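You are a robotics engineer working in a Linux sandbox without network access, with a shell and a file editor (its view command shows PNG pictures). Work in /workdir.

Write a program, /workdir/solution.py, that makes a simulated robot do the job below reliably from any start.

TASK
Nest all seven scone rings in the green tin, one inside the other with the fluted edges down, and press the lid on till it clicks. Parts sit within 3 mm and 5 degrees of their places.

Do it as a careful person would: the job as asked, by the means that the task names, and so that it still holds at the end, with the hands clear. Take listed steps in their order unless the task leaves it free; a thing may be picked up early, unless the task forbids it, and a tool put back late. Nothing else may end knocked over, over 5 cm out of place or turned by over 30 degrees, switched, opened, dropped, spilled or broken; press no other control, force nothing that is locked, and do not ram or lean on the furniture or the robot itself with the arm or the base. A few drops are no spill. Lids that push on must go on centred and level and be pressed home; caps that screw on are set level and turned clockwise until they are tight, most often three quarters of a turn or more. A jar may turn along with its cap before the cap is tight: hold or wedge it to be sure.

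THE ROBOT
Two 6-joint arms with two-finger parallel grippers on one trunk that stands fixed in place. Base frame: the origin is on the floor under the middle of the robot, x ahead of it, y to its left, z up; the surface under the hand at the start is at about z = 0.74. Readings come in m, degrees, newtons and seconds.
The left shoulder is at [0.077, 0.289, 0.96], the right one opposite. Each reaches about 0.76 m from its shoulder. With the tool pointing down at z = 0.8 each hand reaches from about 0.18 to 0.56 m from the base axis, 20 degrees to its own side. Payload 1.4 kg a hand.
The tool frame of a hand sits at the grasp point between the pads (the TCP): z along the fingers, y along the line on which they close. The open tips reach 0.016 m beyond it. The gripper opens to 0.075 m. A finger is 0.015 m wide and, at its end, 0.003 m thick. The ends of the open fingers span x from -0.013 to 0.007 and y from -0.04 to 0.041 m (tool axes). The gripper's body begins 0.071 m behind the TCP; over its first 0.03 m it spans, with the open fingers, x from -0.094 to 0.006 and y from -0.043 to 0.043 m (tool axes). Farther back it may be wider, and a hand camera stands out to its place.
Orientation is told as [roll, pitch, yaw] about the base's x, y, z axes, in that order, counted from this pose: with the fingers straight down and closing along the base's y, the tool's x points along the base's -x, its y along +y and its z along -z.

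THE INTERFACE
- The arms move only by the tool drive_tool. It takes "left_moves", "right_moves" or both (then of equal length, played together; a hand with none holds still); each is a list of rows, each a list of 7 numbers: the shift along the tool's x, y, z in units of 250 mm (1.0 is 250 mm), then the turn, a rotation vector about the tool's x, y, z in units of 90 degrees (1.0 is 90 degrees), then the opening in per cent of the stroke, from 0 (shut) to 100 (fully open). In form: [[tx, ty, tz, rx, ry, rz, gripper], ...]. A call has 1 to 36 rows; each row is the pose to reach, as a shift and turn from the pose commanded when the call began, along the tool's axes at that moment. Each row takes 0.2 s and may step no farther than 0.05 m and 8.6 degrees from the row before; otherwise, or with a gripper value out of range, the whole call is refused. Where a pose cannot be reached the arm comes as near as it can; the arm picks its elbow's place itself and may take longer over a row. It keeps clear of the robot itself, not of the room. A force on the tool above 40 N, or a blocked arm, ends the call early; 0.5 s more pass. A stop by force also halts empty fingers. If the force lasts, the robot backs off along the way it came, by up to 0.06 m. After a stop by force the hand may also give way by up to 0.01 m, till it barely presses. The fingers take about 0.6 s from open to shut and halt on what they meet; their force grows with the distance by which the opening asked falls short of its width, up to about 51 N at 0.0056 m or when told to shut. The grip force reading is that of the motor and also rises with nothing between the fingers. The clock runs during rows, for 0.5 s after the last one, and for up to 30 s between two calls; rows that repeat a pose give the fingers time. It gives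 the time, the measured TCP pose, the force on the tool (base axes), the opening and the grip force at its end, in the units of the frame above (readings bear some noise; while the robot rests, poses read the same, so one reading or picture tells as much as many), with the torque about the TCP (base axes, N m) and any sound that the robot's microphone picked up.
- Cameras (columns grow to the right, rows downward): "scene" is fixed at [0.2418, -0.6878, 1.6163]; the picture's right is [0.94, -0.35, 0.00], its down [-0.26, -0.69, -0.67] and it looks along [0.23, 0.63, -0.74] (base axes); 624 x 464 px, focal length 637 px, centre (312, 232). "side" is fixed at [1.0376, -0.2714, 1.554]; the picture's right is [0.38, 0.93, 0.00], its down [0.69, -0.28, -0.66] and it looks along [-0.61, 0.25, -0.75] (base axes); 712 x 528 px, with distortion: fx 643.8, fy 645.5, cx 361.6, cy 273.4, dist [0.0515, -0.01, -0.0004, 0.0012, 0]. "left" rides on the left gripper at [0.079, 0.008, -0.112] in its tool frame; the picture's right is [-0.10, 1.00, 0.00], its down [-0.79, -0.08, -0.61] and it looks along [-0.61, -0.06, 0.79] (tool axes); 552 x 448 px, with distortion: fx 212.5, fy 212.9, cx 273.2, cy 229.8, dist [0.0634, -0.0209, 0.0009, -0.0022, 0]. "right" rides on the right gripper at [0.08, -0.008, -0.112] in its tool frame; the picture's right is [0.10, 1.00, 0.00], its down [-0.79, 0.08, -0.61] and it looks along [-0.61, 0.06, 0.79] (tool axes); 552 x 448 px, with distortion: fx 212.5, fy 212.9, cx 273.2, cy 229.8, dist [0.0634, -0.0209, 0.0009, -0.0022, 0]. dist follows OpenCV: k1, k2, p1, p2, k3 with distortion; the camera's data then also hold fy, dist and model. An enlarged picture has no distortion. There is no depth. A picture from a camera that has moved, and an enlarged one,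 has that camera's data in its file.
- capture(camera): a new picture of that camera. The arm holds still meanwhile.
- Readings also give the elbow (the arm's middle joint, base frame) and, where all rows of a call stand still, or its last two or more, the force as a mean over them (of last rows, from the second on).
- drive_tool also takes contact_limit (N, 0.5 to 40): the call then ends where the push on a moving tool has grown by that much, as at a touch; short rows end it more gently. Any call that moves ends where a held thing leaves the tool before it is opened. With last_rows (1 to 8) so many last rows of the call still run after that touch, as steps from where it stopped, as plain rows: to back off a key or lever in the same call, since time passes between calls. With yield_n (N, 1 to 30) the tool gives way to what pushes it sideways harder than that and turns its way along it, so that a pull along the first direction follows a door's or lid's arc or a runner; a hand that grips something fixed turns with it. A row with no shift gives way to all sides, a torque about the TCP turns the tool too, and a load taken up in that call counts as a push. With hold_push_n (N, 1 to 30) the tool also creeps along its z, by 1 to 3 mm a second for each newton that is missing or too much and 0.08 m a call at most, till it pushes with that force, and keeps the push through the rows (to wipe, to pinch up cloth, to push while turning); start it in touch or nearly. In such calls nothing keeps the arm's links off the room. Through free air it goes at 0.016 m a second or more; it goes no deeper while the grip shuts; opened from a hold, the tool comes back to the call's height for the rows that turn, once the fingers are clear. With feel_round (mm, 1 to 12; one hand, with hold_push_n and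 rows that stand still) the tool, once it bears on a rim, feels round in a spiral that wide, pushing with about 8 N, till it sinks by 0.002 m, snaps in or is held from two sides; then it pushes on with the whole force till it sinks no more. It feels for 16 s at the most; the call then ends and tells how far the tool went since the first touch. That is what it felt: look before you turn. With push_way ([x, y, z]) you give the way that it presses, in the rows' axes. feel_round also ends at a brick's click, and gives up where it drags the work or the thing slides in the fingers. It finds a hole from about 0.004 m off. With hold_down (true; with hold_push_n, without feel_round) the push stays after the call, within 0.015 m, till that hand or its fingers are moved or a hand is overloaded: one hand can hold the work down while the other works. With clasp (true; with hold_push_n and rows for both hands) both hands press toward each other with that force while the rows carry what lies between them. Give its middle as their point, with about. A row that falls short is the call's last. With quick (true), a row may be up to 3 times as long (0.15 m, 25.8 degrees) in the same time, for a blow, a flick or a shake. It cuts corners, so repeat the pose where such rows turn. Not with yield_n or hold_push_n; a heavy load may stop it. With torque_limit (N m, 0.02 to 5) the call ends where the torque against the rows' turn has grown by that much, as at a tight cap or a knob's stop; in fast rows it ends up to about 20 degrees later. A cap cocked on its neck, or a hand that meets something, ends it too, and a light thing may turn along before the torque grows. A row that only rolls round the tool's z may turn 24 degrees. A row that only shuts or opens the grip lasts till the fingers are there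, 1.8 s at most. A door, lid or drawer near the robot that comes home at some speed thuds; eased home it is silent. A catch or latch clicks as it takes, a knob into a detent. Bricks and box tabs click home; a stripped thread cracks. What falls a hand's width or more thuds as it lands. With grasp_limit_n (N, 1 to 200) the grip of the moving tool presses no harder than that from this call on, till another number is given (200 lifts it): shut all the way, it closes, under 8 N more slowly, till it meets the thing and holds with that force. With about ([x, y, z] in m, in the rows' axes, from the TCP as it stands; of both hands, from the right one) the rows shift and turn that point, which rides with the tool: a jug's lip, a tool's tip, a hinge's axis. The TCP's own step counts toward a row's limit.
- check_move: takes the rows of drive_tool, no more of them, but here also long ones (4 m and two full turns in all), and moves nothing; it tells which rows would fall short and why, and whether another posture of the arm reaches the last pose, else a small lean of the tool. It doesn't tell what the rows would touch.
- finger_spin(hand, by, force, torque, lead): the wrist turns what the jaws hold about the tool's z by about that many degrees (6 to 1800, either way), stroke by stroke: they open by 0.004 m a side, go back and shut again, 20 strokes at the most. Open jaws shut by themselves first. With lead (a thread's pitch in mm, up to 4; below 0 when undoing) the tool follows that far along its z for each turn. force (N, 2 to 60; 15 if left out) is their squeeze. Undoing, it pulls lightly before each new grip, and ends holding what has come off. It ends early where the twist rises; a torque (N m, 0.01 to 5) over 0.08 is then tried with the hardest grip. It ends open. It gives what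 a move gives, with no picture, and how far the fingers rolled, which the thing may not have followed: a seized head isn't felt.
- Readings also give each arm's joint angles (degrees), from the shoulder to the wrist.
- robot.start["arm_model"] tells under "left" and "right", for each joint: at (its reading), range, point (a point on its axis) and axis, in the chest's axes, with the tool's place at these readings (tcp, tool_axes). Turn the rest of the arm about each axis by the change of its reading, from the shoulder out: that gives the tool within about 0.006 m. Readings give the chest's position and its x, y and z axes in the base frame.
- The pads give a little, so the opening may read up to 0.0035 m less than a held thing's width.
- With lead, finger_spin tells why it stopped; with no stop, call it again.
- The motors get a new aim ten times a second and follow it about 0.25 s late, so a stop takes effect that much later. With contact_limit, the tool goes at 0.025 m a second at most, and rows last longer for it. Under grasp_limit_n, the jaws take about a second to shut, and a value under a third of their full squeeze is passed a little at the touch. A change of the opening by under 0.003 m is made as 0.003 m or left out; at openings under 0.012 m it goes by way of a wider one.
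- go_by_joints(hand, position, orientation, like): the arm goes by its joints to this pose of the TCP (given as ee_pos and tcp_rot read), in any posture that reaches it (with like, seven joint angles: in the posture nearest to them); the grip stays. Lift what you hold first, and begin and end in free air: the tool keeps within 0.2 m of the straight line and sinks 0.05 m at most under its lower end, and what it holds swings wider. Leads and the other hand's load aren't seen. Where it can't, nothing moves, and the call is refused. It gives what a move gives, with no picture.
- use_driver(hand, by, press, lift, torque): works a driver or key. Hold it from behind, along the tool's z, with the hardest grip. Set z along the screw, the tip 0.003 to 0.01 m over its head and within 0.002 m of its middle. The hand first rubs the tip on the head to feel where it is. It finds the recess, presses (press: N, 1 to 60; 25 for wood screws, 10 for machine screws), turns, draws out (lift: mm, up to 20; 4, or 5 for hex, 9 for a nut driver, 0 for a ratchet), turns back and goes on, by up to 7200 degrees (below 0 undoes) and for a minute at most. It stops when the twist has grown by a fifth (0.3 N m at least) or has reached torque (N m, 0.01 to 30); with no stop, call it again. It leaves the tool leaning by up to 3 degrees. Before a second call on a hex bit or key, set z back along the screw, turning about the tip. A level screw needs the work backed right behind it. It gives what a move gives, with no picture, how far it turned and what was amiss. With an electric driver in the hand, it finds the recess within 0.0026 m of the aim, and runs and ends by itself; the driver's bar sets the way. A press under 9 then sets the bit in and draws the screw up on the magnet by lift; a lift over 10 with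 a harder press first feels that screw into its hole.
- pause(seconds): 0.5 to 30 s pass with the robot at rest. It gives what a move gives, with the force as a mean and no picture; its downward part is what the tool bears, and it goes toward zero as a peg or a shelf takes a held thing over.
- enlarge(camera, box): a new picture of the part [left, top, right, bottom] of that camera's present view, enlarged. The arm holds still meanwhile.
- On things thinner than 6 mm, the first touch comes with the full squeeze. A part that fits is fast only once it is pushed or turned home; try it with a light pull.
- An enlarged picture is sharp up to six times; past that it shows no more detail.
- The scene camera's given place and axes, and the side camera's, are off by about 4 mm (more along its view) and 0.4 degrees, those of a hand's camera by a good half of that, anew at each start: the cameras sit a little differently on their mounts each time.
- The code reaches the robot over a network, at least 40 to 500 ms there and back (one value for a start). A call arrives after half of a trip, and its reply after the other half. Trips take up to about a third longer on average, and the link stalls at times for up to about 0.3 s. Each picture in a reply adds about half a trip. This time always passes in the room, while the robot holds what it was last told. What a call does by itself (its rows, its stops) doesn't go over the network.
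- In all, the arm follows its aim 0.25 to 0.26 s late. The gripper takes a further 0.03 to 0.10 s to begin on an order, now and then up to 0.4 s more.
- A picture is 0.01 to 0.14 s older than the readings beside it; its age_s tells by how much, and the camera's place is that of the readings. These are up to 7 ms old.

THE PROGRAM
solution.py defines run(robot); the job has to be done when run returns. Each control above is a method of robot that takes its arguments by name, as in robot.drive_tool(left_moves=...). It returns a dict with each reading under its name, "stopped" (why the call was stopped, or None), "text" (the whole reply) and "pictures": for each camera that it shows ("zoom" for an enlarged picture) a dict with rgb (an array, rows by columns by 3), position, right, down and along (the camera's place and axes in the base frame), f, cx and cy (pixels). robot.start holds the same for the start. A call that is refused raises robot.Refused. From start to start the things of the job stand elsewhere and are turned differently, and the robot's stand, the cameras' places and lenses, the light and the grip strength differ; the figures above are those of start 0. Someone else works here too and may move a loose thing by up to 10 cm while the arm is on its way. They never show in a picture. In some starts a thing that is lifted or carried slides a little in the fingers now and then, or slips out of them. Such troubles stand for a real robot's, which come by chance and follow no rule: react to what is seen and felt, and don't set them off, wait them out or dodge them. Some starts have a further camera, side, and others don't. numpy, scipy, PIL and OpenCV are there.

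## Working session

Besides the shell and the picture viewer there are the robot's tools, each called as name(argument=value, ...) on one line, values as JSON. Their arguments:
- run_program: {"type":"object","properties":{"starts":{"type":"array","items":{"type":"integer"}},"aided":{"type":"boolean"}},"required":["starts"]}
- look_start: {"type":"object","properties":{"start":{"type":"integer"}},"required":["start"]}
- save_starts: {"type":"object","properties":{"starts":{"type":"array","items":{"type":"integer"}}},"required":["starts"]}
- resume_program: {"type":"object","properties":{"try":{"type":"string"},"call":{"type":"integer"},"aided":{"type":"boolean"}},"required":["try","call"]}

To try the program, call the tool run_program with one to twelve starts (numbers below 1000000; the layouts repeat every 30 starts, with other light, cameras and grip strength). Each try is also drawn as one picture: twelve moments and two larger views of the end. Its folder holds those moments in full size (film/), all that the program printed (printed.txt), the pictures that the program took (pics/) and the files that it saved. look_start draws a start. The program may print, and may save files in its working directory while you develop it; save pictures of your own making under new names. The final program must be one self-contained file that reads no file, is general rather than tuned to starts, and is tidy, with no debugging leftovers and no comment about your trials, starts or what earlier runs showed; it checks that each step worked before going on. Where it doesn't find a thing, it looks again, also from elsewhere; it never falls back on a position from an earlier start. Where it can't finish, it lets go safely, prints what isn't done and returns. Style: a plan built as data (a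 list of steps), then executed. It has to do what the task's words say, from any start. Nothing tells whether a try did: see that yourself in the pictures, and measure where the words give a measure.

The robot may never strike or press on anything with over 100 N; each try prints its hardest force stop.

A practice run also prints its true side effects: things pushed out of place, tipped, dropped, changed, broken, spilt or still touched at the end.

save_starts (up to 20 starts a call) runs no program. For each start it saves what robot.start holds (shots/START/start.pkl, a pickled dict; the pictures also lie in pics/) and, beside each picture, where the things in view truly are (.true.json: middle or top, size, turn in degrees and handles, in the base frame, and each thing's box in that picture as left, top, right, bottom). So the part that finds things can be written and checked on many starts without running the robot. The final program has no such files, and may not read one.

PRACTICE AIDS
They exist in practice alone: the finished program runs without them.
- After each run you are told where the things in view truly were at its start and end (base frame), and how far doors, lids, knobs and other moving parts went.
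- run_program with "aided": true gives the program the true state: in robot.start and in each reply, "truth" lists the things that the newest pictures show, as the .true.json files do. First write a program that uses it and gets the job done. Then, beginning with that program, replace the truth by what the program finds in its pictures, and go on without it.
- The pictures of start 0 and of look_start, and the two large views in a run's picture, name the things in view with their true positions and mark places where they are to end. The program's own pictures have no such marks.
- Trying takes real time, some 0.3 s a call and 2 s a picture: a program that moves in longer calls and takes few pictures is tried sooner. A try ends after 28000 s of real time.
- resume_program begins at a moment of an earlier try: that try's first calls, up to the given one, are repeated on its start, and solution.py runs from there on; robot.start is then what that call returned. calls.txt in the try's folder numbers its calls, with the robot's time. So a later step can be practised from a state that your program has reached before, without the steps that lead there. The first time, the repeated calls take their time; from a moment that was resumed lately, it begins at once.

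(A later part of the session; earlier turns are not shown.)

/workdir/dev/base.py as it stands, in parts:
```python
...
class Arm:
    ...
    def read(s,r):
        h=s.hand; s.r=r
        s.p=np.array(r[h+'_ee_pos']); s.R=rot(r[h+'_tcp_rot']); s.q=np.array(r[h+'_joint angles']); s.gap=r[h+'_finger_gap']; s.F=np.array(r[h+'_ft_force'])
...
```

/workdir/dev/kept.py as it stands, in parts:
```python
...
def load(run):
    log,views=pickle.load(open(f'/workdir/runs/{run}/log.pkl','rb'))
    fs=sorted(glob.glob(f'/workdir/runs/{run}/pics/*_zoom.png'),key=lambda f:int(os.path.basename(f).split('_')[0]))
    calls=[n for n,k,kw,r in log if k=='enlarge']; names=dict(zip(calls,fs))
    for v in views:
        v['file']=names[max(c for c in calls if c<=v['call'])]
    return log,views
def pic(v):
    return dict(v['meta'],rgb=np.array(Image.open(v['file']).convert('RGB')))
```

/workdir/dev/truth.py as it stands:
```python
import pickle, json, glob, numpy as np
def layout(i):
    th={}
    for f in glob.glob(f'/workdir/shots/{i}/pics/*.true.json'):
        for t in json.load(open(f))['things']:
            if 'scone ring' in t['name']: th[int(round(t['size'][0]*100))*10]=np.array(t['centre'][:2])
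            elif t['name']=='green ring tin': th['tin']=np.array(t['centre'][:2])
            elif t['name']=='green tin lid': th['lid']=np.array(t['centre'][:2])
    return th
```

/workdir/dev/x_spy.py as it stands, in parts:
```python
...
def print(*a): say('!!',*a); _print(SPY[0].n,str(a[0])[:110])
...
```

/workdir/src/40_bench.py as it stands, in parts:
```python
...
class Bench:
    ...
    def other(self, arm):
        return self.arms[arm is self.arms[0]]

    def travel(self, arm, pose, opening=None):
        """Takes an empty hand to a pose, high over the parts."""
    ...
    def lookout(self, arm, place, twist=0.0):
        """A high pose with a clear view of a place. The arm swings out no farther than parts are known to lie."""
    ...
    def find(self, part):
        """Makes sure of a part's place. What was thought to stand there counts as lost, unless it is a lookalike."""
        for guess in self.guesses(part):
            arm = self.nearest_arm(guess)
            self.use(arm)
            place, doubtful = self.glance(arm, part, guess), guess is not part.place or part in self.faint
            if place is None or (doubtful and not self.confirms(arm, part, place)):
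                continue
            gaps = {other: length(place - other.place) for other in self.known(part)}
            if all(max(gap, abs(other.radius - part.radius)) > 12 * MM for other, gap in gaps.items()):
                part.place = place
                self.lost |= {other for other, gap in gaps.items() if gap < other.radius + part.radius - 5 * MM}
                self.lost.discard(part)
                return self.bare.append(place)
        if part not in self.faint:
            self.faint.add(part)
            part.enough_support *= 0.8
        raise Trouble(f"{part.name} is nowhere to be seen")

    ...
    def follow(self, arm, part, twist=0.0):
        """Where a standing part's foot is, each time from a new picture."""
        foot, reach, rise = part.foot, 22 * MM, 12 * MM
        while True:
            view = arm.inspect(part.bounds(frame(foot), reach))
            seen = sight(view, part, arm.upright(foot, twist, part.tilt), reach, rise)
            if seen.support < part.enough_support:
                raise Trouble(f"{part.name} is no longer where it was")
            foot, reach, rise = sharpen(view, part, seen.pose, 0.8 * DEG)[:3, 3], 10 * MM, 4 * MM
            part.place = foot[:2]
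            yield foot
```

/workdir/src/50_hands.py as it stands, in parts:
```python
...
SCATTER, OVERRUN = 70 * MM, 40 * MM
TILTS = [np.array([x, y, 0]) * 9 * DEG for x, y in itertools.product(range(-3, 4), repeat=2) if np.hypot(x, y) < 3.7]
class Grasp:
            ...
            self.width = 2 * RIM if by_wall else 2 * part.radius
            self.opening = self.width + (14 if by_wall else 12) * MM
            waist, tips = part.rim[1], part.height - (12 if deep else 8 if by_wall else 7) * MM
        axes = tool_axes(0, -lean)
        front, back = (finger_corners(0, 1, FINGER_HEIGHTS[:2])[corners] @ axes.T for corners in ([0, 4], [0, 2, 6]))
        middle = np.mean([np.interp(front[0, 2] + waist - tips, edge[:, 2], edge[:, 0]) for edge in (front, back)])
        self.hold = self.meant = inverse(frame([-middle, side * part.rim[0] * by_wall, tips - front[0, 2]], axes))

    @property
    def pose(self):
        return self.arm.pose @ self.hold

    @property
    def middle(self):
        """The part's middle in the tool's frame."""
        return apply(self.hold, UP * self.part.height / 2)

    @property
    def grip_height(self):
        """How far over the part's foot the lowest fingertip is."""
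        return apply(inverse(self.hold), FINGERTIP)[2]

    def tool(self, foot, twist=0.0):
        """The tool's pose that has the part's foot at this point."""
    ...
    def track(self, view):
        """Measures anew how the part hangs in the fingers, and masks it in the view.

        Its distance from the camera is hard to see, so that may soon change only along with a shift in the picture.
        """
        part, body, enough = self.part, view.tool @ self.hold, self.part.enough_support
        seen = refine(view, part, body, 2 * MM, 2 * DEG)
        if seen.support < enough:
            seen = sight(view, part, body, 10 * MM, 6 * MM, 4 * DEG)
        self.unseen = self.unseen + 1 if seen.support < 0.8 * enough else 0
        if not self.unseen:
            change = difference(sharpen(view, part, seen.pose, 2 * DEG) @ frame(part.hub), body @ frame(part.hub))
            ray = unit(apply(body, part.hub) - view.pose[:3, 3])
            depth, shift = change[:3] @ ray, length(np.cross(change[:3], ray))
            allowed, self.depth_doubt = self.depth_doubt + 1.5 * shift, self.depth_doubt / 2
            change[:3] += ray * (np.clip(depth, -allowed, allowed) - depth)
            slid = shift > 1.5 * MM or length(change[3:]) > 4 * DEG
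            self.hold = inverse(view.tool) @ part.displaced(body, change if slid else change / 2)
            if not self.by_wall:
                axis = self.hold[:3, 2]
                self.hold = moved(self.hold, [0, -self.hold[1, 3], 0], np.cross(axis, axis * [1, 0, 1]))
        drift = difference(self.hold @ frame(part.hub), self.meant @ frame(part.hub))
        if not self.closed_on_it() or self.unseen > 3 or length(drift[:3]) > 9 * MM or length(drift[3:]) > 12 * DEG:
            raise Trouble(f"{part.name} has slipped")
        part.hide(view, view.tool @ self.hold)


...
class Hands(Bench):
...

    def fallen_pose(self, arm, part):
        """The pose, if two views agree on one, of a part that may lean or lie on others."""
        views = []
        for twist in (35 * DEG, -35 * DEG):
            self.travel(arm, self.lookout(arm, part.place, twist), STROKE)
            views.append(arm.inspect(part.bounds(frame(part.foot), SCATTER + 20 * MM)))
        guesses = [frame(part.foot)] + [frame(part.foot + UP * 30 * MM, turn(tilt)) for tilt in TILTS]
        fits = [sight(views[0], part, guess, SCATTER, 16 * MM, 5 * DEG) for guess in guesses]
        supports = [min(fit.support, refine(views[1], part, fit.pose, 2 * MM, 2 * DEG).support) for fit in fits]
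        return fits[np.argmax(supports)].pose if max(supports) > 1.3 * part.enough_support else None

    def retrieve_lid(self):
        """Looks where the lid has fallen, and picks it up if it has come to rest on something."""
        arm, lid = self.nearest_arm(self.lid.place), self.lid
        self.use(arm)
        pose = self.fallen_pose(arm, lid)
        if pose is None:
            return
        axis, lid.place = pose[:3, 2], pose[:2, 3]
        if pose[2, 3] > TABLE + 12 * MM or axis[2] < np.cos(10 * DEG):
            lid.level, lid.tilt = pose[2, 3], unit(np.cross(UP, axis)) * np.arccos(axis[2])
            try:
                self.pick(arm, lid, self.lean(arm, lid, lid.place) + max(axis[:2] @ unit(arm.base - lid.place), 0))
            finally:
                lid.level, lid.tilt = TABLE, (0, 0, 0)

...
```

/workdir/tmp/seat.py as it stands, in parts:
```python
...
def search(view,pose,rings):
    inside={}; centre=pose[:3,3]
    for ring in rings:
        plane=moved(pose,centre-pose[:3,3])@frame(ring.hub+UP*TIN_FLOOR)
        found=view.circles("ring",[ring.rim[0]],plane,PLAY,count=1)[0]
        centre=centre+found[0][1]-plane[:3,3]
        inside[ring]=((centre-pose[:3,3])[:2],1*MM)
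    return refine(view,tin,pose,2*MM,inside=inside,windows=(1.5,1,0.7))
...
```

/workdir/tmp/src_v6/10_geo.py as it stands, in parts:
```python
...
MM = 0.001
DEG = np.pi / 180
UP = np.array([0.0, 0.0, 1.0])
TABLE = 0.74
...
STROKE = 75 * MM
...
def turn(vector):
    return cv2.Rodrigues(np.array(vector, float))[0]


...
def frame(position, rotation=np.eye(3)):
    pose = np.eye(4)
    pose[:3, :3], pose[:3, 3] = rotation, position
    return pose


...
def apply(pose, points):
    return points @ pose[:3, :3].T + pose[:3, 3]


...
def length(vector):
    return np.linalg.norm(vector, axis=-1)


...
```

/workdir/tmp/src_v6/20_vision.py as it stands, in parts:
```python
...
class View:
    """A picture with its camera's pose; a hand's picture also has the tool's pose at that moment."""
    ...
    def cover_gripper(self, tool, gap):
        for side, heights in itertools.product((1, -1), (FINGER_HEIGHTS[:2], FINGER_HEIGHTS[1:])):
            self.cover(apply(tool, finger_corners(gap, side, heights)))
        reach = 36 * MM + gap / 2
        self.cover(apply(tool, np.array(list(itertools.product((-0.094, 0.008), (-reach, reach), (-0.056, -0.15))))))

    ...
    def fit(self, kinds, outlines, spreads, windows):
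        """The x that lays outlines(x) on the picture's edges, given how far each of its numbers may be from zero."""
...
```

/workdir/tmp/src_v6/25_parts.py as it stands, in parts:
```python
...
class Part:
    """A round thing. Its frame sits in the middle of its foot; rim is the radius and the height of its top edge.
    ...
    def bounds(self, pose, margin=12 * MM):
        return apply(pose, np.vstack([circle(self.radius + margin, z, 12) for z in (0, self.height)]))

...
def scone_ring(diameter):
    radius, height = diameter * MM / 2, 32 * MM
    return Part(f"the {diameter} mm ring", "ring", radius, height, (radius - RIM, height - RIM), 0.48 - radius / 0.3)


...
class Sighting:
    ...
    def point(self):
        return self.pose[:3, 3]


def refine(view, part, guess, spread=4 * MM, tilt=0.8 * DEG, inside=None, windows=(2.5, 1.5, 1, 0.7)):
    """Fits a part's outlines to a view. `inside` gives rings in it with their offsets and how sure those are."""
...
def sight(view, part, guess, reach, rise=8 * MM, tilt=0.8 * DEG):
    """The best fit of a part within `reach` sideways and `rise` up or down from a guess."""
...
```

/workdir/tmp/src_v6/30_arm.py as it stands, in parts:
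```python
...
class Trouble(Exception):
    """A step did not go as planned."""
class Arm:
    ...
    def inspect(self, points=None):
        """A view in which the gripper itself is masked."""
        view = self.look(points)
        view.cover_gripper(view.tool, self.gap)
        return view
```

```bash
cd /workdir && cat dev/kept.py dev/lib.py; cat > tmp/fz.py <<'E'
import glob,re,numpy as np
Z=[]
for f in sorted(glob.glob('runs/0[23]*/trace.txt')):
    b=int(f.split('/')[1][:3])
    if b<28 or b in(37,38,39): continue
    for l in open(f):
        m=re.search(r'sight follow (\w+) sup ([\d.-]+) d \[(.*?)\] z ([\d.-]+)',l)
        if m and float(m[2])>.24: Z.append((float(m[4]),m[1],float(m[2]),f.split('/')[1],l[:4]))
Z.sort(); print(len(Z),Z[:6],Z[-6:])
print(sorted([z for z in Z if z[1]=='lid'],key=lambda z:z[2])[:8])
E
python tmp/fz.py
```

```text
import pickle,glob,os,json,numpy as np
from PIL import Image
def load(run):
    log,views=pickle.load(open(f'/workdir/runs/{run}/log.pkl','rb'))
    fs=sorted(glob.glob(f'/workdir/runs/{run}/pics/*_zoom.png'),key=lambda f:int(os.path.basename(f).split('_')[0]))
    calls=[n for n,k,kw,r in log if k=='enlarge']; names=dict(zip(calls,fs))
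    for v in views:
        v['file']=names[max(c for c in calls if c<=v['call'])]
    return log,views
def pic(v):
    return dict(v['meta'],rgb=np.array(Image.open(v['file']).convert('RGB')))
import glob,sys,pickle,json,os
for f in sorted(glob.glob('/workdir/src/[1-8]*.py')): exec(compile(open(f).read(),f,'exec'))
np.set_printoptions(precision=1,suppress=True,linewidth=200)
sys.path.insert(0,'/workdir/dev')
from truth import layout
class Stub:
    class Refused(Exception): pass
    def __init__(s,i): s.start=pickle.load(open(f'/workdir/shots/{i}/start.pkl','rb'))
def others(i):
    th={}
    for f in glob.glob(f'/workdir/shots/{i}/pics/*.true.json'):
        for t in json.load(open(f))['things']:
            if 'scone ring' not in t['name'] and 'green' not in t['name']: th[t['name']]=t
    return th
3968 [(-8.2, '30', 0.51, '034_start163', '441 '), (-8.1, '30', 0.51, '034_start163', '443 '), (-7.3, '70', 0.61, '034_start164', '234 '), (-6.9, '70', 0.65, '034_start164', '232 '), (-6.9, '70', 0.67, '034_start164', '230 '), (-6.8, '70', 0.59, '034_start164', '236 ')] [(11.2, 'lid', 0.29, '033_start138', '885 '), (11.3, '60', 0.5, '029_start137', '309 '), (11.3, '60', 0.52, '029_start137', '307 '), (11.3, 'lid', 0.29, '029_start138', '542 '), (11.7, 'lid', 0.29, '029_start138', '544 '), (11.7, 'lid', 0.29, '029_start138', '546 ')]
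[(9.4, 'lid', 0.27, '033_start138', '875 '), (10.1, 'lid', 0.27, '029_start138', '534 '), (0.4, 'lid', 0.28, '029_start104', '470 '), (10.7, 'lid', 0.28, '029_start138', '536 '), (-1.7, 'lid', 0.29, '029_start123', '462 '), (1.5, 'lid', 0.29, '031_start109', '553 '), (2.5, 'lid', 0.29, '034_start163', '550 '), (9.9, 'lid', 0.29, '033_start138', '877 ')]
```

```bash
cd /workdir && cat > tmp/fall.py <<'E'
exec(open('/workdir/dev/lib.py').read())
from kept import load,pic
lid=Part("the lid", "lid", 55 * MM, 33 * MM, (54.5 * MM, 10.5 * MM), 0.22)
for run in sys.argv[1:]:
    log,views=load(run)
    V=[v for v in views if v['tag']=='inspect' and v['who']=='fallen_pose']
    for a,b in zip(V[::2],V[1::2]):
        vs=[]
        for v in (a,b):
            w=View(pic(v),v['pose'],v['tool']); w.cover_gripper(w.tool,v['gap']); vs.append(w)
        g=[v for v in views if v['tag']=='fallen_pose' and v['call']==b['call']]
        if not g: g=[v for v in views if v['tag']=='<listcomp>' and v['call']==b['call']]
        tl=np.array(b['truth']['lid']['centre']); tt=np.array(b['truth']['tin']['centre'])
        rows=[]
        for v in g:
            f=refine(vs[0],lid,v['found'],MM,DEG,windows=(0.7,)); s=refine(vs[1],lid,v['found'],2*MM,2*DEG); s2=refine(vs[1],lid,v['found'],4*MM,2*DEG,windows=(5,3.5,2.5,1.5,1,.7))
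            c=apply(v['found'],UP*lid.height/2); rows.append((length((c-tl)[:2])*1000,length((c-tt)[:2])*1000,(v['found'][2,3]-TABLE)*1000,f.support,s.support,s2.support))
        R=np.array(rows); m=np.minimum(R[:,3],R[:,4]); m2=np.minimum(R[:,3],R[:,5]); tr=R[:,0]<22; tin=(R[:,1]<40)&(R[:,2]<20)
        mx=lambda k,m: m[k].max() if k.any() else -1
        print(run[-3:],b['call'],'true %.2f/%.2f'%(mx(tr&~tin,m),mx(tr&~tin,m2)),'tin %.2f/%.2f'%(mx(tin,m),mx(tin,m2)),'other %.2f/%.2f'%(mx(~tr&~tin,m),mx(~tr&~tin,m2)), R[~tr&~tin][np.argmax(m2[~tr&~tin])][:3] if (~tr&~tin).any() else '',flush=True)
E
(python tmp/fall.py 039_start{183,184,185,186,187,188} > tmp/fall1.txt &  python tmp/fall.py 039_start{189,190,191,192,193,194} > tmp/fall2.txt; wait); cat tmp/fall1.txt tmp/fall2.txt
```

```text
183 483 true 0.21/0.21 tin 0.18/0.18 other 0.22/0.22 [54.8 14.8 32.9]
184 488 true 0.38/0.39 tin 0.21/0.22 other 0.25/0.27 [25.8 47.8  9.6]
184 548 true 0.42/0.42 tin 0.29/0.30 other 0.22/0.23 [68.6  1.5 33.6]
185 499 true 0.39/0.39 tin 0.30/0.30 other 0.21/0.22 [28.5 83.9  1.7]
185 575 true 0.39/0.39 tin 0.22/0.28 other 0.24/0.25 [68.1  2.9 21.1]
186 488 true 0.35/0.35 tin 0.10/0.17 other 0.07/0.19 [23.4 57.9  0.8]
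186 541 true 0.43/0.43 tin 0.16/0.32 other 0.23/0.25 [76.2  9.8 25.2]
187 620 true 0.25/0.24 tin 0.16/0.20 other 0.26/0.26 [23.7 45.  37.8]
188 508 true 0.39/0.39 tin 0.40/0.40 other 0.22/0.22 [113.6   6.1  33.6]
188 579 true 0.29/0.29 tin 0.25/0.25 other 0.19/0.20 [43.4 43.9 31.8]
189 548 true 0.43/0.43 tin 0.35/0.35 other 0.30/0.32 [28.  67.5  9.2]
189 603 true 0.39/0.39 tin 0.37/0.37 other 0.28/0.28 [65.5 41.4 12.5]
190 510 true 0.37/0.37 tin 0.29/0.29 other 0.26/0.28 [63.6  6.9 22.1]
190 582 true 0.46/0.46 tin 0.23/0.28 other 0.10/0.26 [ 51.   49.6 -11.1]
191 494 true 0.38/0.38 tin 0.29/0.29 other 0.16/0.21 [29.4 63.5  1.3]
191 568 true 0.28/0.29 tin 0.14/0.27 other 0.24/0.25 [36.1 43.3 32.1]
192 511 true 0.35/0.36 tin 0.33/0.33 other 0.23/0.25 [44.8 36.9 35.3]
192 562 true 0.50/0.51 tin 0.33/0.33 other 0.28/0.35 [29.7 74.8  2.2]
193 606 true 0.27/0.27 tin 0.22/0.22 other 0.21/0.21 [25.  10.7 50.2]
194 562 true 0.22/0.22 tin 0.22/0.24 other 0.18/0.21 [48.6  3.4 20.6]
```

```bash
cd /workdir && sed -i 's/m=np.minimum(R\[:,3\],R\[:,4\]); m2=np.minimum(R\[:,3\],R\[:,5\])/m=(R[:,3]+R[:,4])\/2; m2=R[:,3]/; s/(R\[:,1\]<40)&(R\[:,2\]<20)/(R[:,1]<45)\&(R[:,2]<26)/' tmp/fall.py && (python tmp/fall.py 039_start{183,184,185,186,187,188} > tmp/fall1.txt &  python tmp/fall.py 039_start{189,190,191,192,193,194} > tmp/fall2.txt; wait); cat tmp/fall1.txt tmp/fall2.txt
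```

```text
183 483 true 0.25/0.30 tin 0.21/0.23 other 0.23/0.23 [56.9 12.4 33.7]
184 488 true 0.38/0.39 tin 0.24/0.27 other 0.25/0.27 [22.3 53.4 10. ]
184 548 true 0.43/0.45 tin 0.30/0.30 other 0.23/0.28 [35.  75.  -7.5]
185 499 true 0.39/0.40 tin 0.31/0.30 other 0.26/0.30 [28.5 83.9  1.7]
185 575 true 0.43/0.46 tin 0.25/0.30 other 0.24/0.29 [ 44.6  96.6 -15.8]
186 488 true 0.37/0.40 tin 0.16/0.24 other 0.15/0.24 [23.4 57.9  0.8]
186 541 true 0.45/0.48 tin 0.23/0.34 other 0.25/0.31 [ 45.5 100.1 -16.8]
187 620 true 0.25/0.25 tin 0.19/0.23 other 0.27/0.29 [22.7 43.9 38.7]
188 508 true 0.40/0.41 tin 0.42/0.45 other 0.28/0.34 [113.6   6.1  33.6]
188 579 true 0.31/0.33 tin 0.25/0.26 other 0.20/0.22 [26.4 53.3 11.3]
189 548 true 0.44/0.43 tin 0.38/0.35 other 0.31/0.32 [28.  67.5  9.2]
189 603 true 0.40/0.39 tin 0.37/0.37 other 0.25/0.29 [44.4 63.9 -2.7]
190 510 true 0.38/0.37 tin 0.29/0.29 other 0.25/0.29 [23.8 66.9  2.5]
190 582 true 0.48/0.51 tin 0.27/0.30 other 0.18/0.26 [ 51.   49.6 -11.1]
191 494 true 0.38/0.38 tin 0.30/0.29 other 0.18/0.27 [40.7 74.8 -6.9]
191 568 true 0.31/0.33 tin 0.20/0.28 other 0.24/0.27 [36.1 43.3 32.1]
192 511 true 0.36/0.36 tin 0.33/0.33 other 0.25/0.27 [44.8 36.9 35.3]
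192 562 true 0.52/0.54 tin 0.34/0.35 other 0.31/0.35 [29.7 74.8  2.2]
193 606 true 0.30/0.35 tin 0.24/0.29 other 0.25/0.29 [25.  10.7 50.2]
194 562 true 0.27/0.32 tin 0.23/0.24 other 0.21/0.26 [37.5 18.  27.3]
```

```bash
cd /workdir && python - <<'E'
def sub(f,a,b):
    s=open(f).read(); assert s.count(a)==1,(f,a,s.count(a)); open(f,'w').write(s.replace(a,b))
s=open('src/50_hands.py').read()
a=s.index('    def fallen_pose'); b=s.index('    def retrieve_lid')
s=s[:a]+'''    def fallen_pose(self, arm, part):
        """The pose, by two views, of a part that may lean or lie on others, or None. The tin must not pass for it."""
        views = []
        for twist in (35 * DEG, -35 * DEG):
            self.travel(arm, self.lookout(arm, part.place, twist), STROKE)
            views.append(arm.inspect(part.bounds(frame(part.foot), SCATTER + 20 * MM)))
        guesses = [frame(part.foot)] + [frame(part.foot + UP * 30 * MM, turn(tilt)) for tilt in TILTS]
        fits = [sight(views[0], part, guess, SCATTER, 16 * MM, 5 * DEG) for guess in guesses]
        supports = [(fit.support + refine(views[1], part, fit.pose, 2 * MM, 2 * DEG).support) / 2
                    * (length(fit.point[:2] - self.tin.place) > 45 * MM or fit.point[2] > TABLE + 26 * MM) for fit in fits]
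        return fits[np.argmax(supports)].pose if max(supports) > part.enough_support else None

'''+s[b:]
open('src/50_hands.py','w').write(s)
sub('src/40_bench.py','''            if seen.support < part.enough_support:
                raise Trouble(f"{part.name} is no longer where it was")''','''            if seen.support < 0.75 * part.enough_support:
                raise Trouble(f"{part.name} is no longer where it was")''')
sub('src/40_bench.py','''            if all(max(gap, abs(other.radius - part.radius)) > 12 * MM for other, gap in gaps.items()):''','''            if all(gap > 25 * MM or abs(other.radius - part.radius) > 12 * MM for other, gap in gaps.items()):''')
sub('src/25_parts.py','0.48 - radius / 0.3)','min(0.48 - radius / 0.3, 0.38))')
E
grep -n "enough_support" src/*.py | cut -c1-190; awk '$1>=510 && $1<=545' runs/039_start190/trace.txt | cut -c1-170 | head -30;  awk '$1>=494 && $1<=530' runs/039_start191/trace.txt | cut -c1-170 | head -30
```

```text
src/25_parts.py:13:    A sighting of it counts if it has enough_support. Its level and tilt differ from the table's only if it lies on others.
src/25_parts.py:20:    enough_support: float
src/40_bench.py:150:        if seen.support < part.enough_support or abs(seen.point[2] - TABLE) > 10 * MM + 2 * doubts[2]:
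src/40_bench.py:218:            part.enough_support *= 0.8
src/40_bench.py:239:            if seen.support < 0.75 * part.enough_support:
src/50_hands.py:62:        part, body, enough = self.part, view.tool @ self.hold, self.part.enough_support
src/50_hands.py:211:        return fits[np.argmax(supports)].pose if max(supports) > part.enough_support else None
src/60_job.py:84:        if side.support < 1.2 * tin.enough_support:
src/60_job.py:86:        if held.support > 0.7 * part.enough_support and length(conflict - shares @ rays) < 1.5 * MM and abs(shares[0]) < 4 * MM:
src/60_job.py:100:            if own.support < tin.enough_support:
src/60_job.py:126:                 if support > NESTED_SUPPORT and seen.support > self.tin.enough_support}
src/60_job.py:210:        if seen.support < 0.8 * self.lid.enough_support or length(seen.point - shut[:3, 3]) > 9 * MM:
510   sight fallen_pose lid sup 0.38 d [ 7.5 15.5 -5.4] z 24.6 tilt [15.  21.9] vs true [-3.1 -1.6]
510   sight fallen_pose lid sup 0.38 d [ 8.  14.8 -6.6] z 23.4 tilt [14.5 21.7] vs true [-2.6 -2.2]
510 FALLEN lid true tilt 27 z 24 found tilt 27 z 23 err [ 1.6  4.  -1.9]
513   sight follow lid sup 0.47 d [-3.9 -1.9  0.3] z 23.7 tilt [15.4 21.6] vs true [-6.5 -4.1]
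515   sight follow lid sup 0.52 d [-0.7 -0.8  0.6] z 24.3 tilt [15.5 21.5] vs true [-7.2 -5. ]
517   sight follow lid sup 0.50 d [ 0.3 -0.1 -0.2] z 24.1 tilt [15.6 21.6] vs true [-6.9 -5.1]
519   sight follow lid sup 0.51 d [-0.2 -1.2 -0. ] z 24.0 tilt [15.6 21.5] vs true [-7.1 -6.2]
521   sight follow lid sup 0.51 d [0.3 0.4 0.1] z 24.1 tilt [15.6 21.5] vs true [-6.8 -5.9]
524 picked lid left lean 20 gap 22.6 grip_height 15.2 tilt [14.3 21.2]
524 RETRIEVE lid picked true rel tin [37. 56. 20.] tilt 27 cpu 5
530 put down lid [540. 110.]
533   sight glance tin sup 0.48 d [ 2.1  1.9 -0.2] z -0.2 tilt [ 0.2 -0.1] vs true [0.6 2. ]
533   learn left [-0.7 -0.2  0.4  0.3 -0.6  0.2]
535   sight spot_tin tin sup 0.50 d [-0.7 -0.8 -0. ] z -0.0 tilt [0. 0.] vs true [-0.3  1. ]
535   tin sup 0.50 90(0.78) 80(0.78) 70(0.78) 60(0.78) 50(0.78) 40(0.79) 30(0.70)
535   nudged 30 True 90:[ 0.5 -0.1]/[0. 0.] 80:[ 0.6 -0.6]/[ 0. -1.] 70:[-0.  -0.1]/[0. 0.] 60:[-0.5 -1. ]/[-1. -1.] 50:[0.1 0.3]/[0. 0.] 40:[-0.4  0.3]/[-1.  0.] 30:[0.6
537   sight glance lid sup 0.48 d [ 2.4  2.9 -0.7] z -0.7 tilt [-0.1 -0. ] vs true [0.4 5.9]
537   learn left [-0.7 -0.2  0.4  0.3 -0.6  0.3]
540   sight follow lid sup 0.49 d [-0.9 -2.9 -0.2] z -0.2 tilt [-0.1  0.1] vs true [-0.7  2.6]
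542   sight follow lid sup 0.06 d [ 8.9 -3.1 -4. ] z -4.1 tilt [-0. -0.] vs true [  6.1 -64.5]
542 !! Could not press the lid on: the lid is no longer where it was.
545   sight spot_tin tin sup 0.50 d [-2.3 -2.4 -0. ] z -0.0 tilt [0.  0.1] vs true [-1.9 -0.6]
545   tin sup 0.50 90(0.78) 80(0.78) 70(0.78) 60(0.77) 50(0.78) 40(0.78) 30(0.69)
545   nudged 30 True 90:[ 0.5 -0.1]/[0. 0.] 80:[ 0.6 -0.6]/[ 0. -1.] 70:[-0.  -0.1]/[0. 0.] 60:[-0.5 -1. ]/[-1. -1.] 50:[0.1 0.3]/[0. 0.] 40:[-0.4  0.3]/[-1.  0.] 30:[0.7
494   sight fallen_pose lid sup 0.39 d [ -2.1 -13.2  -4.8] z 25.2 tilt [13.5 22.6] vs true [-3.9  0.3]
494   sight fallen_pose lid sup 0.38 d [ -2.1 -13.3  -4.7] z 25.3 tilt [13.7 22.2] vs true [-3.8  0.2]
494 FALLEN lid true tilt 27 z 23 found tilt 27 z 25 err [0.1 6.6 1. ]
497   sight follow lid sup 0.47 d [-5.  -2.3 -0.9] z 24.4 tilt [14.6 22. ] vs true [-8.8 -2.1]
499   sight follow lid sup 0.53 d [-1.  -1.4 -0. ] z 24.4 tilt [14.6 22.1] vs true [-9.8 -3.6]
501   sight follow lid sup 0.54 d [ 0.2 -0.4 -0. ] z 24.3 tilt [14.7 22.1] vs true [-9.6 -3.9]
503   sight follow lid sup 0.53 d [ 0.5  0.2 -0. ] z 24.3 tilt [14.7 22.1] vs true [-9.2 -3.7]
505   sight follow lid sup 0.51 d [0.2 0.2 0.1] z 24.4 tilt [14.6 22.2] vs true [-9.  -3.5]
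508 picked lid left lean 24 gap 22.6 grip_height 15.5 tilt [13.9 21.9]
508 RETRIEVE lid picked true rel tin [38. 58. 19.] tilt 27 cpu 6
514 put down lid [480. 140.]
518   sight glance tin sup 0.44 d [-3.2  4.9  1.6] z 1.6 tilt [-0.3 -0.4] vs true [-7.1  7.8]
518   learn right [ 1.4  1.5 -1.3  2.4  2.2 -0.5]
520   sight spot_tin tin sup 0.44 d [-4.2  2.2 -0.8] z -0.8 tilt [-0.2 -0.4] vs true [-11.1   9.6]
520   tin sup 0.45 90(0.82) 80(0.81) 70(0.81) 60(0.81) 50(0.81) 40(0.82) 30(0.77)
520   nudged 30 True 90:[-0.3 -0.9]/[ 0. -1.] 80:[-0.2  0.4]/[0. 1.] 70:[-0.5 -0.9]/[ 0. -1.] 60:[-0.4 -0.3]/[0. 0.] 50:[-0.4 -1.6]/[ 0. -1.] 40:[-0.5 -0.9]/[-1. -1.] 30:
523   sight glance lid sup 0.49 d [ 0.6  1.5 -1.1] z -1.1 tilt [-0.1 -0. ] vs true [-2.4  7.5]
523   learn left [-0.1  0.   0.2  1.   2.   0.6]
526   sight follow lid sup 0.48 d [-0.6 -2.2 -1.3] z -1.3 tilt [-0.1  0.3] vs true [-3.1  5.1]
528   sight follow lid sup 0.05 d [2.9 2.8 0.2] z -1.1 tilt [ 0. -0.] vs true [ 59.8 -36.1]
528 !! Could not press the lid on: the lid is no longer where it was.
```

```bash
cd /workdir && cat > tmp/marg.py <<'E'
import glob,re,numpy as np,collections
D=collections.defaultdict(list)
for f in sorted(glob.glob('runs/0[23]*/trace.txt')):
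    b=int(f.split('/')[1][:3]); run=f.split('/')[1]
    if b<28 or b in(37,38): continue
    L=open(f).read().split('\n')
    for i,l in enumerate(L):
        m=re.search(r'sight shut lid sup ([\d.-]+) d \[(.*?)\]',l)
        if m: D['shut lid'].append((float(m[1]),run,l[:4])); D['shut dist(neg)'].append((-round(np.linalg.norm(np.array(m[2].split(),float)),1),run,m[2]))
        m=re.search(r'  tin sup ([\d.-]+) z',l)
        if m: D['watch tin'].append((float(m[1]),run,l[:4]))
        m=re.search(r'  tin sup ([\d.-]+) (\d+\(.*)',l)
        if m:
            D['seated tin'].append((float(m[1]),run,l[:4]))
            if 'True' in L[i+1]:
                for k,u in re.findall(r'(\d+)\(([\d.-]+)\)',m[2]): D['nested'].append((float(u),run,l[:4],k))
            else: D['not seated'].append((float(re.findall(r'(\d+)\(([\d.-]+)\)',m[2])[-1][1]),run,l[:4]))
        m=re.search(r'TRACK (\w+) sup ([\d.-]+) unseen (\d+)',l)
        if m and int(m[3])>0: D['unseen(neg)'].append((-int(m[3]),run,l[:4],m[1],m[2]))
for k,v in D.items():
    v.sort(); print(k,len(v),np.percentile([x[0] for x in v],[1,10,50]).round(2)); print('   ',v[:9] if k!='not seated' else v[::-1][:9])
E
python tmp/marg.py
```

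```text
watch tin 4768 [0.36 0.41 0.49]
    [(0.27, '031_start156', '475 '), (0.29, '028_start99', '510 '), (0.29, '031_start158', '392 '), (0.29, '034_start169', '659 '), (0.3, '031_start156', '472 '), (0.33, '028_start90', '156 '), (0.33, '028_start90', '165 '), (0.33, '029_start104', '184 '), (0.33, '034_start169', '115 ')]
seated tin 2759 [0.37 0.41 0.5 ]
    [(0.27, '039_start193', '610 '), (0.28, '039_start187', '624 '), (0.28, '039_start187', '705 '), (0.28, '039_start187', '786 '), (0.28, '039_start187', '867 '), (0.28, '039_start193', '703 '), (0.28, '039_start193', '794 '), (0.28, '039_start193', '888 '), (0.28, '039_start193', '979 ')]
nested 11933 [0.51 0.65 0.78]
    [(0.38, '031_start118', '425 ', '30'), (0.39, '031_start118', '431 ', '30'), (0.4, '031_start118', '427 ', '30'), (0.42, '031_start118', '429 ', '30'), (0.43, '039_start194', '566 ', '30'), (0.43, '039_start194', '647 ', '30'), (0.43, '039_start194', '728 ', '30'), (0.43, '039_start194', '809 ', '30'), (0.43, '039_start194', '892 ', '30')]
unseen(neg) 17 [-1. -1. -1.]
    [(-1, '028_start102', '318 ', '50', '0.33'), (-1, '028_start124', '483 ', '30', '0.31'), (-1, '028_start99', '154 ', '80', '0.21'), (-1, '028_start99', '160 ', '80', '0.31'), (-1, '028_start99', '354 ', '40', '0.29'), (-1, '029_start116', '245 ', '60', '0.31'), (-1, '029_start126', '231 ', '70', '0.21'), (-1, '029_start126', '316 ', '50', '0.30'), (-1, '029_start138', '379 ', '50', '0.33')]
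not seated 60 [0.04 0.06 0.2 ]
    [(0.32, '031_start118', '433 '), (0.31, '031_start118', '436 '), (0.29, '033_start138', '321 '), (0.28, '034_start167', '617 '), (0.27, '034_start169', '522 '), (0.26, '039_start187', '504 '), (0.26, '039_start187', '441 '), (0.26, '039_start187', '423 '), (0.26, '028_start97', '403 ')]
shut lid 49 [0.41 0.44 0.58]
    [(0.41, '031_start109', '587 '), (0.42, '033_start138', '925 '), (0.42, '034_start167', '749 '), (0.42, '035_start163', '190 '), (0.44, '034_start164', '528 '), (0.44, '034_start169', '684 '), (0.48, '034_start168', '588 '), (0.49, '034_start166', '551 '), (0.49, '036_start173', '517 ')]
shut dist(neg) 49 [-4.38 -2.94 -1.5 ]
    [(np.float64(-5.0), '034_start166', ' 3.2 -0.1 -3.9'), (np.float64(-3.7), '036_start176', '-1.9  3.1  0.8'), (np.float64(-3.5), '036_start171', ' 2.5 -2.1 -1.3'), (np.float64(-3.2), '035_start162', ' 2.4 -0.7 -2. '), (np.float64(-3.1), '036_start177', ' 0.7  0.  -3. '), (np.float64(-2.9), '034_start137', ' 1.4  0.7 -2.4'), (np.float64(-2.9), '036_start174', '-2.8 -0.2 -0.6'), (np.float64(-2.8), '031_start109', ' 2.6 -1.   0.2'), (np.float64(-2.8), '036_start173', ' 2.1  0.1 -1.9')]
```

```bash
cd /workdir && cat > tmp/marg2.py <<'E'
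import glob,re,numpy as np,collections
T=collections.defaultdict(list);F=collections.defaultdict(list)
for f in sorted(glob.glob('runs/0[23]*/trace.txt')):
    b=int(f.split('/')[1][:3]); run=f.split('/')[1]
    if b<28 or b in(37,38): continue
    L=open(f).read().split('\n')
    for i,l in enumerate(L):
        m=re.search(r'  tin sup ([\d.-]+) (\d+\(.*)',l)
        if m and ' seated ' in L[i+1]:
            k,u=re.findall(r'(\d+)\(([\d.-]+)\)',m[2])[-1]
            (T if 'True' in L[i+1] else F)[k].append((float(u),run[:3]+run[9:],l[:4].strip()))
for k in sorted(T): print(k,len(T[k]),'true low',sorted(T[k])[:4],'| false',len(F[k]),sorted(F[k])[::-1][:3])
E
python tmp/marg2.py; for x in "031_start156 468 478" "028_start99 504 514" "031_start158 386 396" "034_start169 653 663"; do set -- $x; echo $1; awk -v a=$2 -v b=$3 '$1>=a && $1<=b' runs/$1/trace.txt | grep 'tin sup' | cut -c1-150; done
```

```text
30 75 true low [(0.56, '031118', '406'), (0.6, '033154', '533'), (0.61, '031158', '517'), (0.61, '033118', '540')] | false 5 [(0.28, '034167', '617'), (0.27, '034169', '522'), (0.26, '039187', '504')]
40 75 true low [(0.49, '036182', '460'), (0.55, '031125', '465'), (0.55, '031154', '437'), (0.55, '033154', '483')] | false 4 [(0.26, '039187', '441'), (0.26, '039187', '423'), (0.26, '02897', '403')]
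50 75 true low [(0.51, '036182', '415'), (0.53, '031154', '390'), (0.54, '028102', '343'), (0.54, '033154', '439')] | false 1 [(0.24, '034167', '423')]
60 75 true low [(0.52, '036182', '332'), (0.53, '028102', '282'), (0.53, '031154', '345'), (0.53, '036181', '269')] | false 13 [(0.24, '034169', '268'), (0.24, '033137', '407'), (0.23, '033158', '362')]
70 76 true low [(0.51, '036182', '291'), (0.53, '028102', '219'), (0.53, '031132', '237'), (0.53, '031154', '276')] | false 7 [(0.24, '036176', '211'), (0.08, '028114', '214'), (0.07, '031128', '539')]
80 77 true low [(0.48, '036175', '179'), (0.51, '028102', '176'), (0.51, '031125', '195'), (0.52, '031118', '177')] | false 3 [(0.22, '034168', '141'), (0.21, '039186', '166'), (0.09, '031156', '166')]
90 77 true low [(0.52, '031132', '131'), (0.53, '031112', '150'), (0.53, '031118', '110'), (0.54, '033118', '144')] | false 14 [(0.1, '029128', '534'), (0.1, '029128', '430'), (0.09, '034169', '74')]
031_start156
469   tin sup 0.34 z 0.0 mid [-1.9 -0.3 65.3] err [-0.   0.7 -0.2] tilt [0.4 0.1] 1 F [0.4 0.7 0.6]
472   tin sup 0.30 z 0.0 mid [-0.2 -0.1 50.7] err [ 0.7  0.4 -0.8] tilt [ 0.3 -0.2] 2 F [-0.5  0.   0.6]
475   tin sup 0.27 z -0.3 mid [ 0.  -0.2 43.9] err [-0.5  0.4  0.4] tilt [ 0.4 -0.1] 2 F [-0.4  0.1  0.5]
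028_start99
504   tin sup 0.41 z 4.2 mid [-2.6 -0.2 62.4] err [ 1.   1.5 -1.1] tilt [0.6 0.1] 1 F [-1.7  1.8  0.6]
507   tin sup 0.35 z 4.2 mid [-1.8 -1.4 49.5] err [ 0.3  0.5 -1. ] tilt [0.5 0.1] 1 F [-4.5  3.8  1.7]
510   tin sup 0.29 z 4.6 mid [-1.1 -0.7 49.5] err [ 0.9  1.2 -2. ] tilt [0.4 0.1] 1 F [-2.1  1.1 -1.4]
513   tin sup 0.36 z 4.4 mid [ 0.6  0.5 44.9] err [ 1.2  1.  -0.6] tilt [-0.   0.1] 1 F [ 0.4 -1.4  1.2]
031_start158
392   sight view_tin tin sup 0.32 d [  4.1  25.  -13.4] z -13.4 tilt [1.1 0.9] vs true [15.5  6. ]
392   tin sup 0.29 z -10.7 mid [-17.1 -23.   64.5] err [-9.2  3.  12.5] tilt [ 2.2 -0.1] 1 F [-6.2  0.7 -2. ]
393   sight view_tin tin sup 0.50 d [-11.4   5.3  -1. ] z -1.0 tilt [0.1 0.3] vs true [ 3.1 10.8]
395   tin sup 0.42 z 3.5 mid [ 7.2 -3.2 36.4] err [-0.7  1.1  0.4] tilt [-0.4  0. ] 1 F [-0.9 -0.6  0.2]
396   sight view_tin tin sup 0.50 d [-5.5  2.4 -1. ] z -1.0 tilt [0.1 0.3] vs true [ 3.2 10.6]
034_start169
653   sight spot_tin tin sup 0.34 d [ 3.  -1.  -0.7] z -0.7 tilt [0.2 0.1] vs true [-1.2 -3.2]
653   tin sup 0.33 z -0.2 mid [-4.5  5.2 94.6] err [0.1 1.3 1.1] tilt [0.8 0.5] 1 F [2.3 1.8 0.1]
654   sight spot_tin tin sup 0.50 d [-2.8 -2.5  0.9] z 0.9 tilt [-0.6 -0.3] vs true [-4.1 -5.9]
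656   tin sup 0.33 z 0.0 mid [-3.4  0.5 60.2] err [ 0.3  0.7 -0.3] tilt [0.6 0.4] 1 F [-1.5 -0.2  1.1]
659   tin sup 0.29 z 0.5 mid [-5.1  0.1 45.3] err [-0.1  0.7 -0.2] tilt [1.2 0.4] 2 F [-1.4 -1.1  0.4]
662   tin sup 0.35 z 0.6 mid [-1.7  0.2 48.1] err [-0.1  0.6 -0.4] tilt [1.  0.3] 2 F [-1.3 -0.6 -0.3]
```

```bash
cd /workdir && python - <<'E'
def sub(f,a,b):
    s=open(f).read(); assert s.count(a)==1,(f,a,s.count(a)); open(f,'w').write(s.replace(a,b))
sub('src/25_parts.py','''    @property
    def foot(self):
''','''    @property
    def least_support(self):
        """The support that will do for a part that is already being followed."""
        return 0.78 * self.enough_support

    @property
    def foot(self):
''')
sub('src/40_bench.py','seen.support < 0.75 * part.enough_support','seen.support < part.least_support')
sub('src/60_job.py','if own.support < tin.enough_support:','if own.support < tin.least_support:')
sub('src/60_job.py','seen.support < 0.8 * self.lid.enough_support','seen.support < self.lid.least_support')
sub('src/50_hands.py','''        part, body, enough = self.part, view.tool @ self.hold, self.part.enough_support
        seen = refine(view, part, body, 2 * MM, 2 * DEG)
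        if seen.support < enough:''','''        part, body = self.part, view.tool @ self.hold
        seen = refine(view, part, body, 2 * MM, 2 * DEG)
        if seen.support < part.enough_support:''')
sub('src/50_hands.py','seen.support < 0.8 * enough else 0','seen.support < part.least_support else 0')
E
./mk.sh dev/x_spy.py dev/x_droplid.py && python tmp/lay2.py 2>&1 | tail -5; python dev/end.py 039 | tail -14 | cut -c1-200
```

```text
26 [514. -80.] aw 12.9 best 0.0 -> [330.   0.] aw 0.0 room 41 reach [0.4, 0.4]
27 [450. -65.] aw 4.1 best 1.5  reach [0.53, 0.46]
28 [316. 404.] aw 1.7 best 1.0  reach [0.28, 0.75]
29 [480. -76.] aw 9.2 best 1.0 -> [360.  40.] aw 1.4 room 33 reach [0.4, 0.45]
[467. 475. 482. 491. 500. 507. 516. 525. 533. 542. 551. 560. 568. 577. 586. 595. 604. 612. 621. 630. 637. 646. 655. 662. 670. 677.]
039_start183 ['477 !! press lid on: dropped.', '570 !! press lid on: lid is nowhere to be seen.', '656 !! press lid on: lid is nowhere to be seen.', '742 !! press lid on: lid is nowhere to be seen.', 
039_start184 ['274 !! nest 60: left arm stopped short (out of reach).', '482 !! press lid on: dropped.', '542 !! press lid on: dropped.']
039_start185 ['493 !! press lid on: dropped.', '569 !! press lid on: dropped.']
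039_start186 ['164 !! nest 80: 80 is no longer where it was.', '482 !! press lid on: dropped.', '535 !! press lid on: dropped.']
039_start187 ['419 !! nest 40: 40 is no longer where it was.', '437 !! nest 40: 40 is no longer where it was.', '500 !! nest 30: 30 is no longer where it was.', '512 !! nest 30: 30 is no longer where 
039_start188 ['502 !! press lid on: dropped.', "539 !! press lid on: something is in left hand's way.", '573 !! press lid on: dropped.']
039_start189 ['542 !! press lid on: dropped.', '597 !! press lid on: dropped.']
039_start190 ['504 !! press lid on: dropped.', '542 !! press lid on: lid is no longer where it was.', '576 !! press lid on: dropped.']
039_start191 ['488 !! press lid on: dropped.', '528 !! press lid on: lid is no longer where it was.', '562 !! press lid on: dropped.', '665 !! press lid on: lid is nowhere to be seen.', '762 !! press 
039_start192 ['505 !! press lid on: dropped.', '556 !! press lid on: dropped.']
039_start193 ['600 !! press lid on: dropped.', '700 !! press lid on: lid is nowhere to be seen.', '791 !! press lid on: lid is nowhere to be seen.', '885 !! press lid on: lid is nowhere to be seen.', 
039_start194 ['556 !! press lid on: dropped.', '644 !! press lid on: lid is nowhere to be seen.', '725 !! press lid on: lid is nowhere to be seen.', '806 !! press lid on: lid is nowhere to be seen.', 
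```

```bash
cd /workdir && awk '$1>=250 && $1<=300' runs/039_start184/trace.txt | cut -c1-170 | head -50; python - <<'E'
import pickle,numpy as np
log,views=pickle.load(open('runs/039_start184/log.pkl','rb'))
for n,k,kw,r in log:
    if 258<=n<=282 and k!='enlarge' and 'left_ee_pos' in r: print(n,k,r['left_ee_pos'],r['left_tcp_rot'],r['left_joint angles'],len(kw.get('left_moves',[])))
    if n==274: print(r['text'][-700:])
E
```

```text
250   tin sup 0.53 z -4.6 mid [-0.7  0.2 46. ] err [-0.4  0.1 -0. ] tilt [0.1 0.3] 1 F [-0.8  1.   0.4]
251     cross right tin 0.47 held 0.52 by [-0.1  0.   0.1] err [-0.5  0.2  0.1]
253   tin sup 0.53 z -4.9 mid [ 0.3  0.5 40.1] err [-0.4  0.1  0.1] tilt [-0.   0.2] 1 F [-0.1 -0.3  0.3]
254     cross right tin 0.46 held 0.57 by [-0.  0.  0.] err [-0.5  0.1  0.1]
256   tin sup 0.55 z -5.0 mid [-0.1 -0.4 28.3] err [-0.7 -0.8  0.3] tilt [0.  0.3] 1 F [-2.4  0.3  0.6]
257     cross right tin 0.47 held 0.59 by [-0.6  0.2  0.6] err [-1.3 -0.6  0.9]
259   tin sup 0.55 z -5.1 mid [ 1.1 -0.2 22.6] err [-0.5 -0.8  0.6] tilt [0.1 0.2] 1 F [-3.2  0.4  0.3]
260     cross right tin 0.47 held 0.56 by [ 0.1 -0.  -0.1] err [-0.5 -0.9  0.6]
262   tin sup 0.54 z -5.0 mid [ 0.1 -0.1 16.6] err [-0.6 -0.5  0.6] tilt [-0.   0.2] 1 F [ 0.5 -0.8  0.6]
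263     cross right tin 0.45 held 0.59 by [ 0.2 -0.1 -0.2] err [-0.4 -0.5  0.5]
266   sight spot_tin tin sup 0.54 d [ 0.6 -0.5 -4.4] z -4.4 tilt [-0.6  0.4] vs true [-5.6 -0.7]
266   tin sup 0.53 90(0.76) 80(0.75) 70(0.56)
266 seated 70 True 90:[-0.6  0.1]/[0. 0.] 80:[ 0.9 -0.3]/[1. 0.] 70:[ 0.9 -0.1]/[1. 0.]
271   sight follow 60 sup 0.63 d [-4.4 -0.8  4.2] z 4.2 tilt [ 0.4 -0.4] vs true [-7.7  2.3]
273   sight follow 60 sup 0.61 d [-0.7 -1.2  0.9] z 3.9 tilt [1.  0.3] vs true [-8.3  1.3]
274 !! Could not nest the 60 mm ring: the left arm stopped short (out of reach).
278   sight spot_tin tin sup 0.50 d [ 1.3 -2.7 -4.7] z -4.7 tilt [-0.3  0.5] vs true [-4.9 -2.9]
278   tin sup 0.50 90(0.75) 80(0.74) 70(0.54) 60(0.21)
278 seated 60 False 90:[-0.6  0.1]/[0. 0.] 80:[ 1.  -0.2]/[1. 0.] 70:[ 1.  -0.1]/[1. 0.]
280   sight glance 60 sup 0.68 d [2.7 4.  1.2] z 1.2 tilt [1.5 1.2] vs true [-5.1  6.1]
280   learn left [ 0.2  1.7 -1.4  2.4  0.7  0.3]
289   sight follow 60 sup 0.68 d [0.7 1.2 0.3] z 0.3 tilt [0.  0.1] vs true [-4.7  6.2]
290   sight follow 60 sup 0.68 d [0.1 0.2 1.6] z 0.7 tilt [0.1 0.1] vs true [-4.6  6.3]
298   sight track 60 sup 0.41 d [0.3 0.3 3.5] z 66.3 tilt [1.1 0.7] vs true [-4.8  4.3]
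298   TRACK 60 sup 0.40 unseen 0 change [-1.7  0.1 -2.4] [ 0.2 -0.3 -0. ] drift [-2.5 -0.  -1.9] [-0.  -0.5 -0. ] gap 58.5
298 picked 60 left lean 12 gap 58.5 grip_height 22.7 tilt [-0.2  0.3]
300 post right True [330.6   0.7 930.7] tin [469.8 159.8]
258 drive_tool [0.4855, 0.1886, 0.8061] [0.2, -14.3, -19.3] [14.8, 41.6, 0.0, 87.4, 36.7, 89.1, -4.4] 3
261 drive_tool [0.4848, 0.1893, 0.8002] [0.2, -14.6, -19.2] [14.7, 41.7, 0.0, 88.8, 34.9, 89.1, -4.4] 4
264 drive_tool [0.4841, 0.1891, 0.7979] [0.2, -14.8, -19.2] [14.7, 41.7, 0.0, 89.4, 34.2, 89.1, -4.4] 2
265 drive_tool [0.4832, 0.1887, 0.8255] [0.1, -14.7, -19.2] [14.8, 38.9, 0.0, 87.3, 39.1, 89.0, -4.3] 6
267 drive_tool [0.4834, 0.1886, 0.8258] [0.1, -14.7, -19.2] [14.8, 38.9, 0.0, 87.2, 39.1, 89.0, -4.3] 0
269 drive_tool [0.4813, 0.1891, 0.8556] [0.1, -14.3, -19.3] [14.8, 36.6, 0.0, 83.9, 45.3, 89.0, -4.3] 3
270 drive_tool [0.2323, 0.3294, 0.8342] [-3.2, -13.1, 71.5] [-12.8, -16.9, 0.0, 152.7, 34.6, 99.5, 57.6] 17
272 drive_tool [0.2276, 0.3296, 0.815] [-2.7, -13.1, 71.9] [-12.9, -14.0, 0.0, 156.1, 28.8, 99.8, 58.0] 6
274 drive_tool [0.2271, 0.329, 0.8114] [-2.4, -12.8, 71.6] [-12.8, -12.8, 0.0, 156.3, 27.8, 99.7, 57.9] 6

left_joint angles: [-12.8, -12.8, 0.0, 156.3, 27.8, 99.7, 57.9]
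left_elbow: [0.022, 0.2911, 1.2169]
left hand out of reach, approached as far as the arm can: row 2 (row 2: the arm would meet the robot's body; short by 0.003 m and 0.0 degrees)
right_ee_pos: [0.2359, -0.3966, 0.9642]
right_tcp_rot: [1.8, 0.2, -31.7]
right_ft_force: [-0.6, 1.3, -1.7]
right_wrist_torque: [-0.03, -0.02, 0.0]
right_finger_gap: 0.0
right_grip_force: 40.0
right_joint angles: [-30.6, -5.7, 0.0, 113.6, 72.3, 88.2, 1.1]
right_elbow: [0.0549, -0.2972, 1.223]
left joints allow a turn about the tool's z of: [130.0, 0.0]
chest position: [-0.0001, 0.0, 0.9601]
chest axes: [[1.0, 0.0, 0.0], [0.0, 1.0, 0.0], [0.0, 0.0, 1.0]]
275 drive_tool [0.2273, 0.3286, 0.8458] [-2.7, -12.8, 71.6] [-12.9, -19.6, 0.0, 151.2, 39.3, 99.5, 57.7] 8
276 go_by_joints [0.2271, 0.3287, 0.8457] [-2.7, -12.8, 71.6] [-12.9, -19.6, 0.0, 151.2, 39.3, 99.5, 57.6] 0
277 drive_tool [0.4771, 0.1587, 0.8396] [-0.5, -15.0, -18.2] [18.5, 38.1, 0.0, 85.3, 41.6, 89.6, 0.3] 18
279 drive_tool [0.2998, 0.3443, 0.9287] [-0.3, -3.1, 10.8] [-10.7, 1.8, 0.0, 114.1, 61.0, 89.7, 0.1] 9
```

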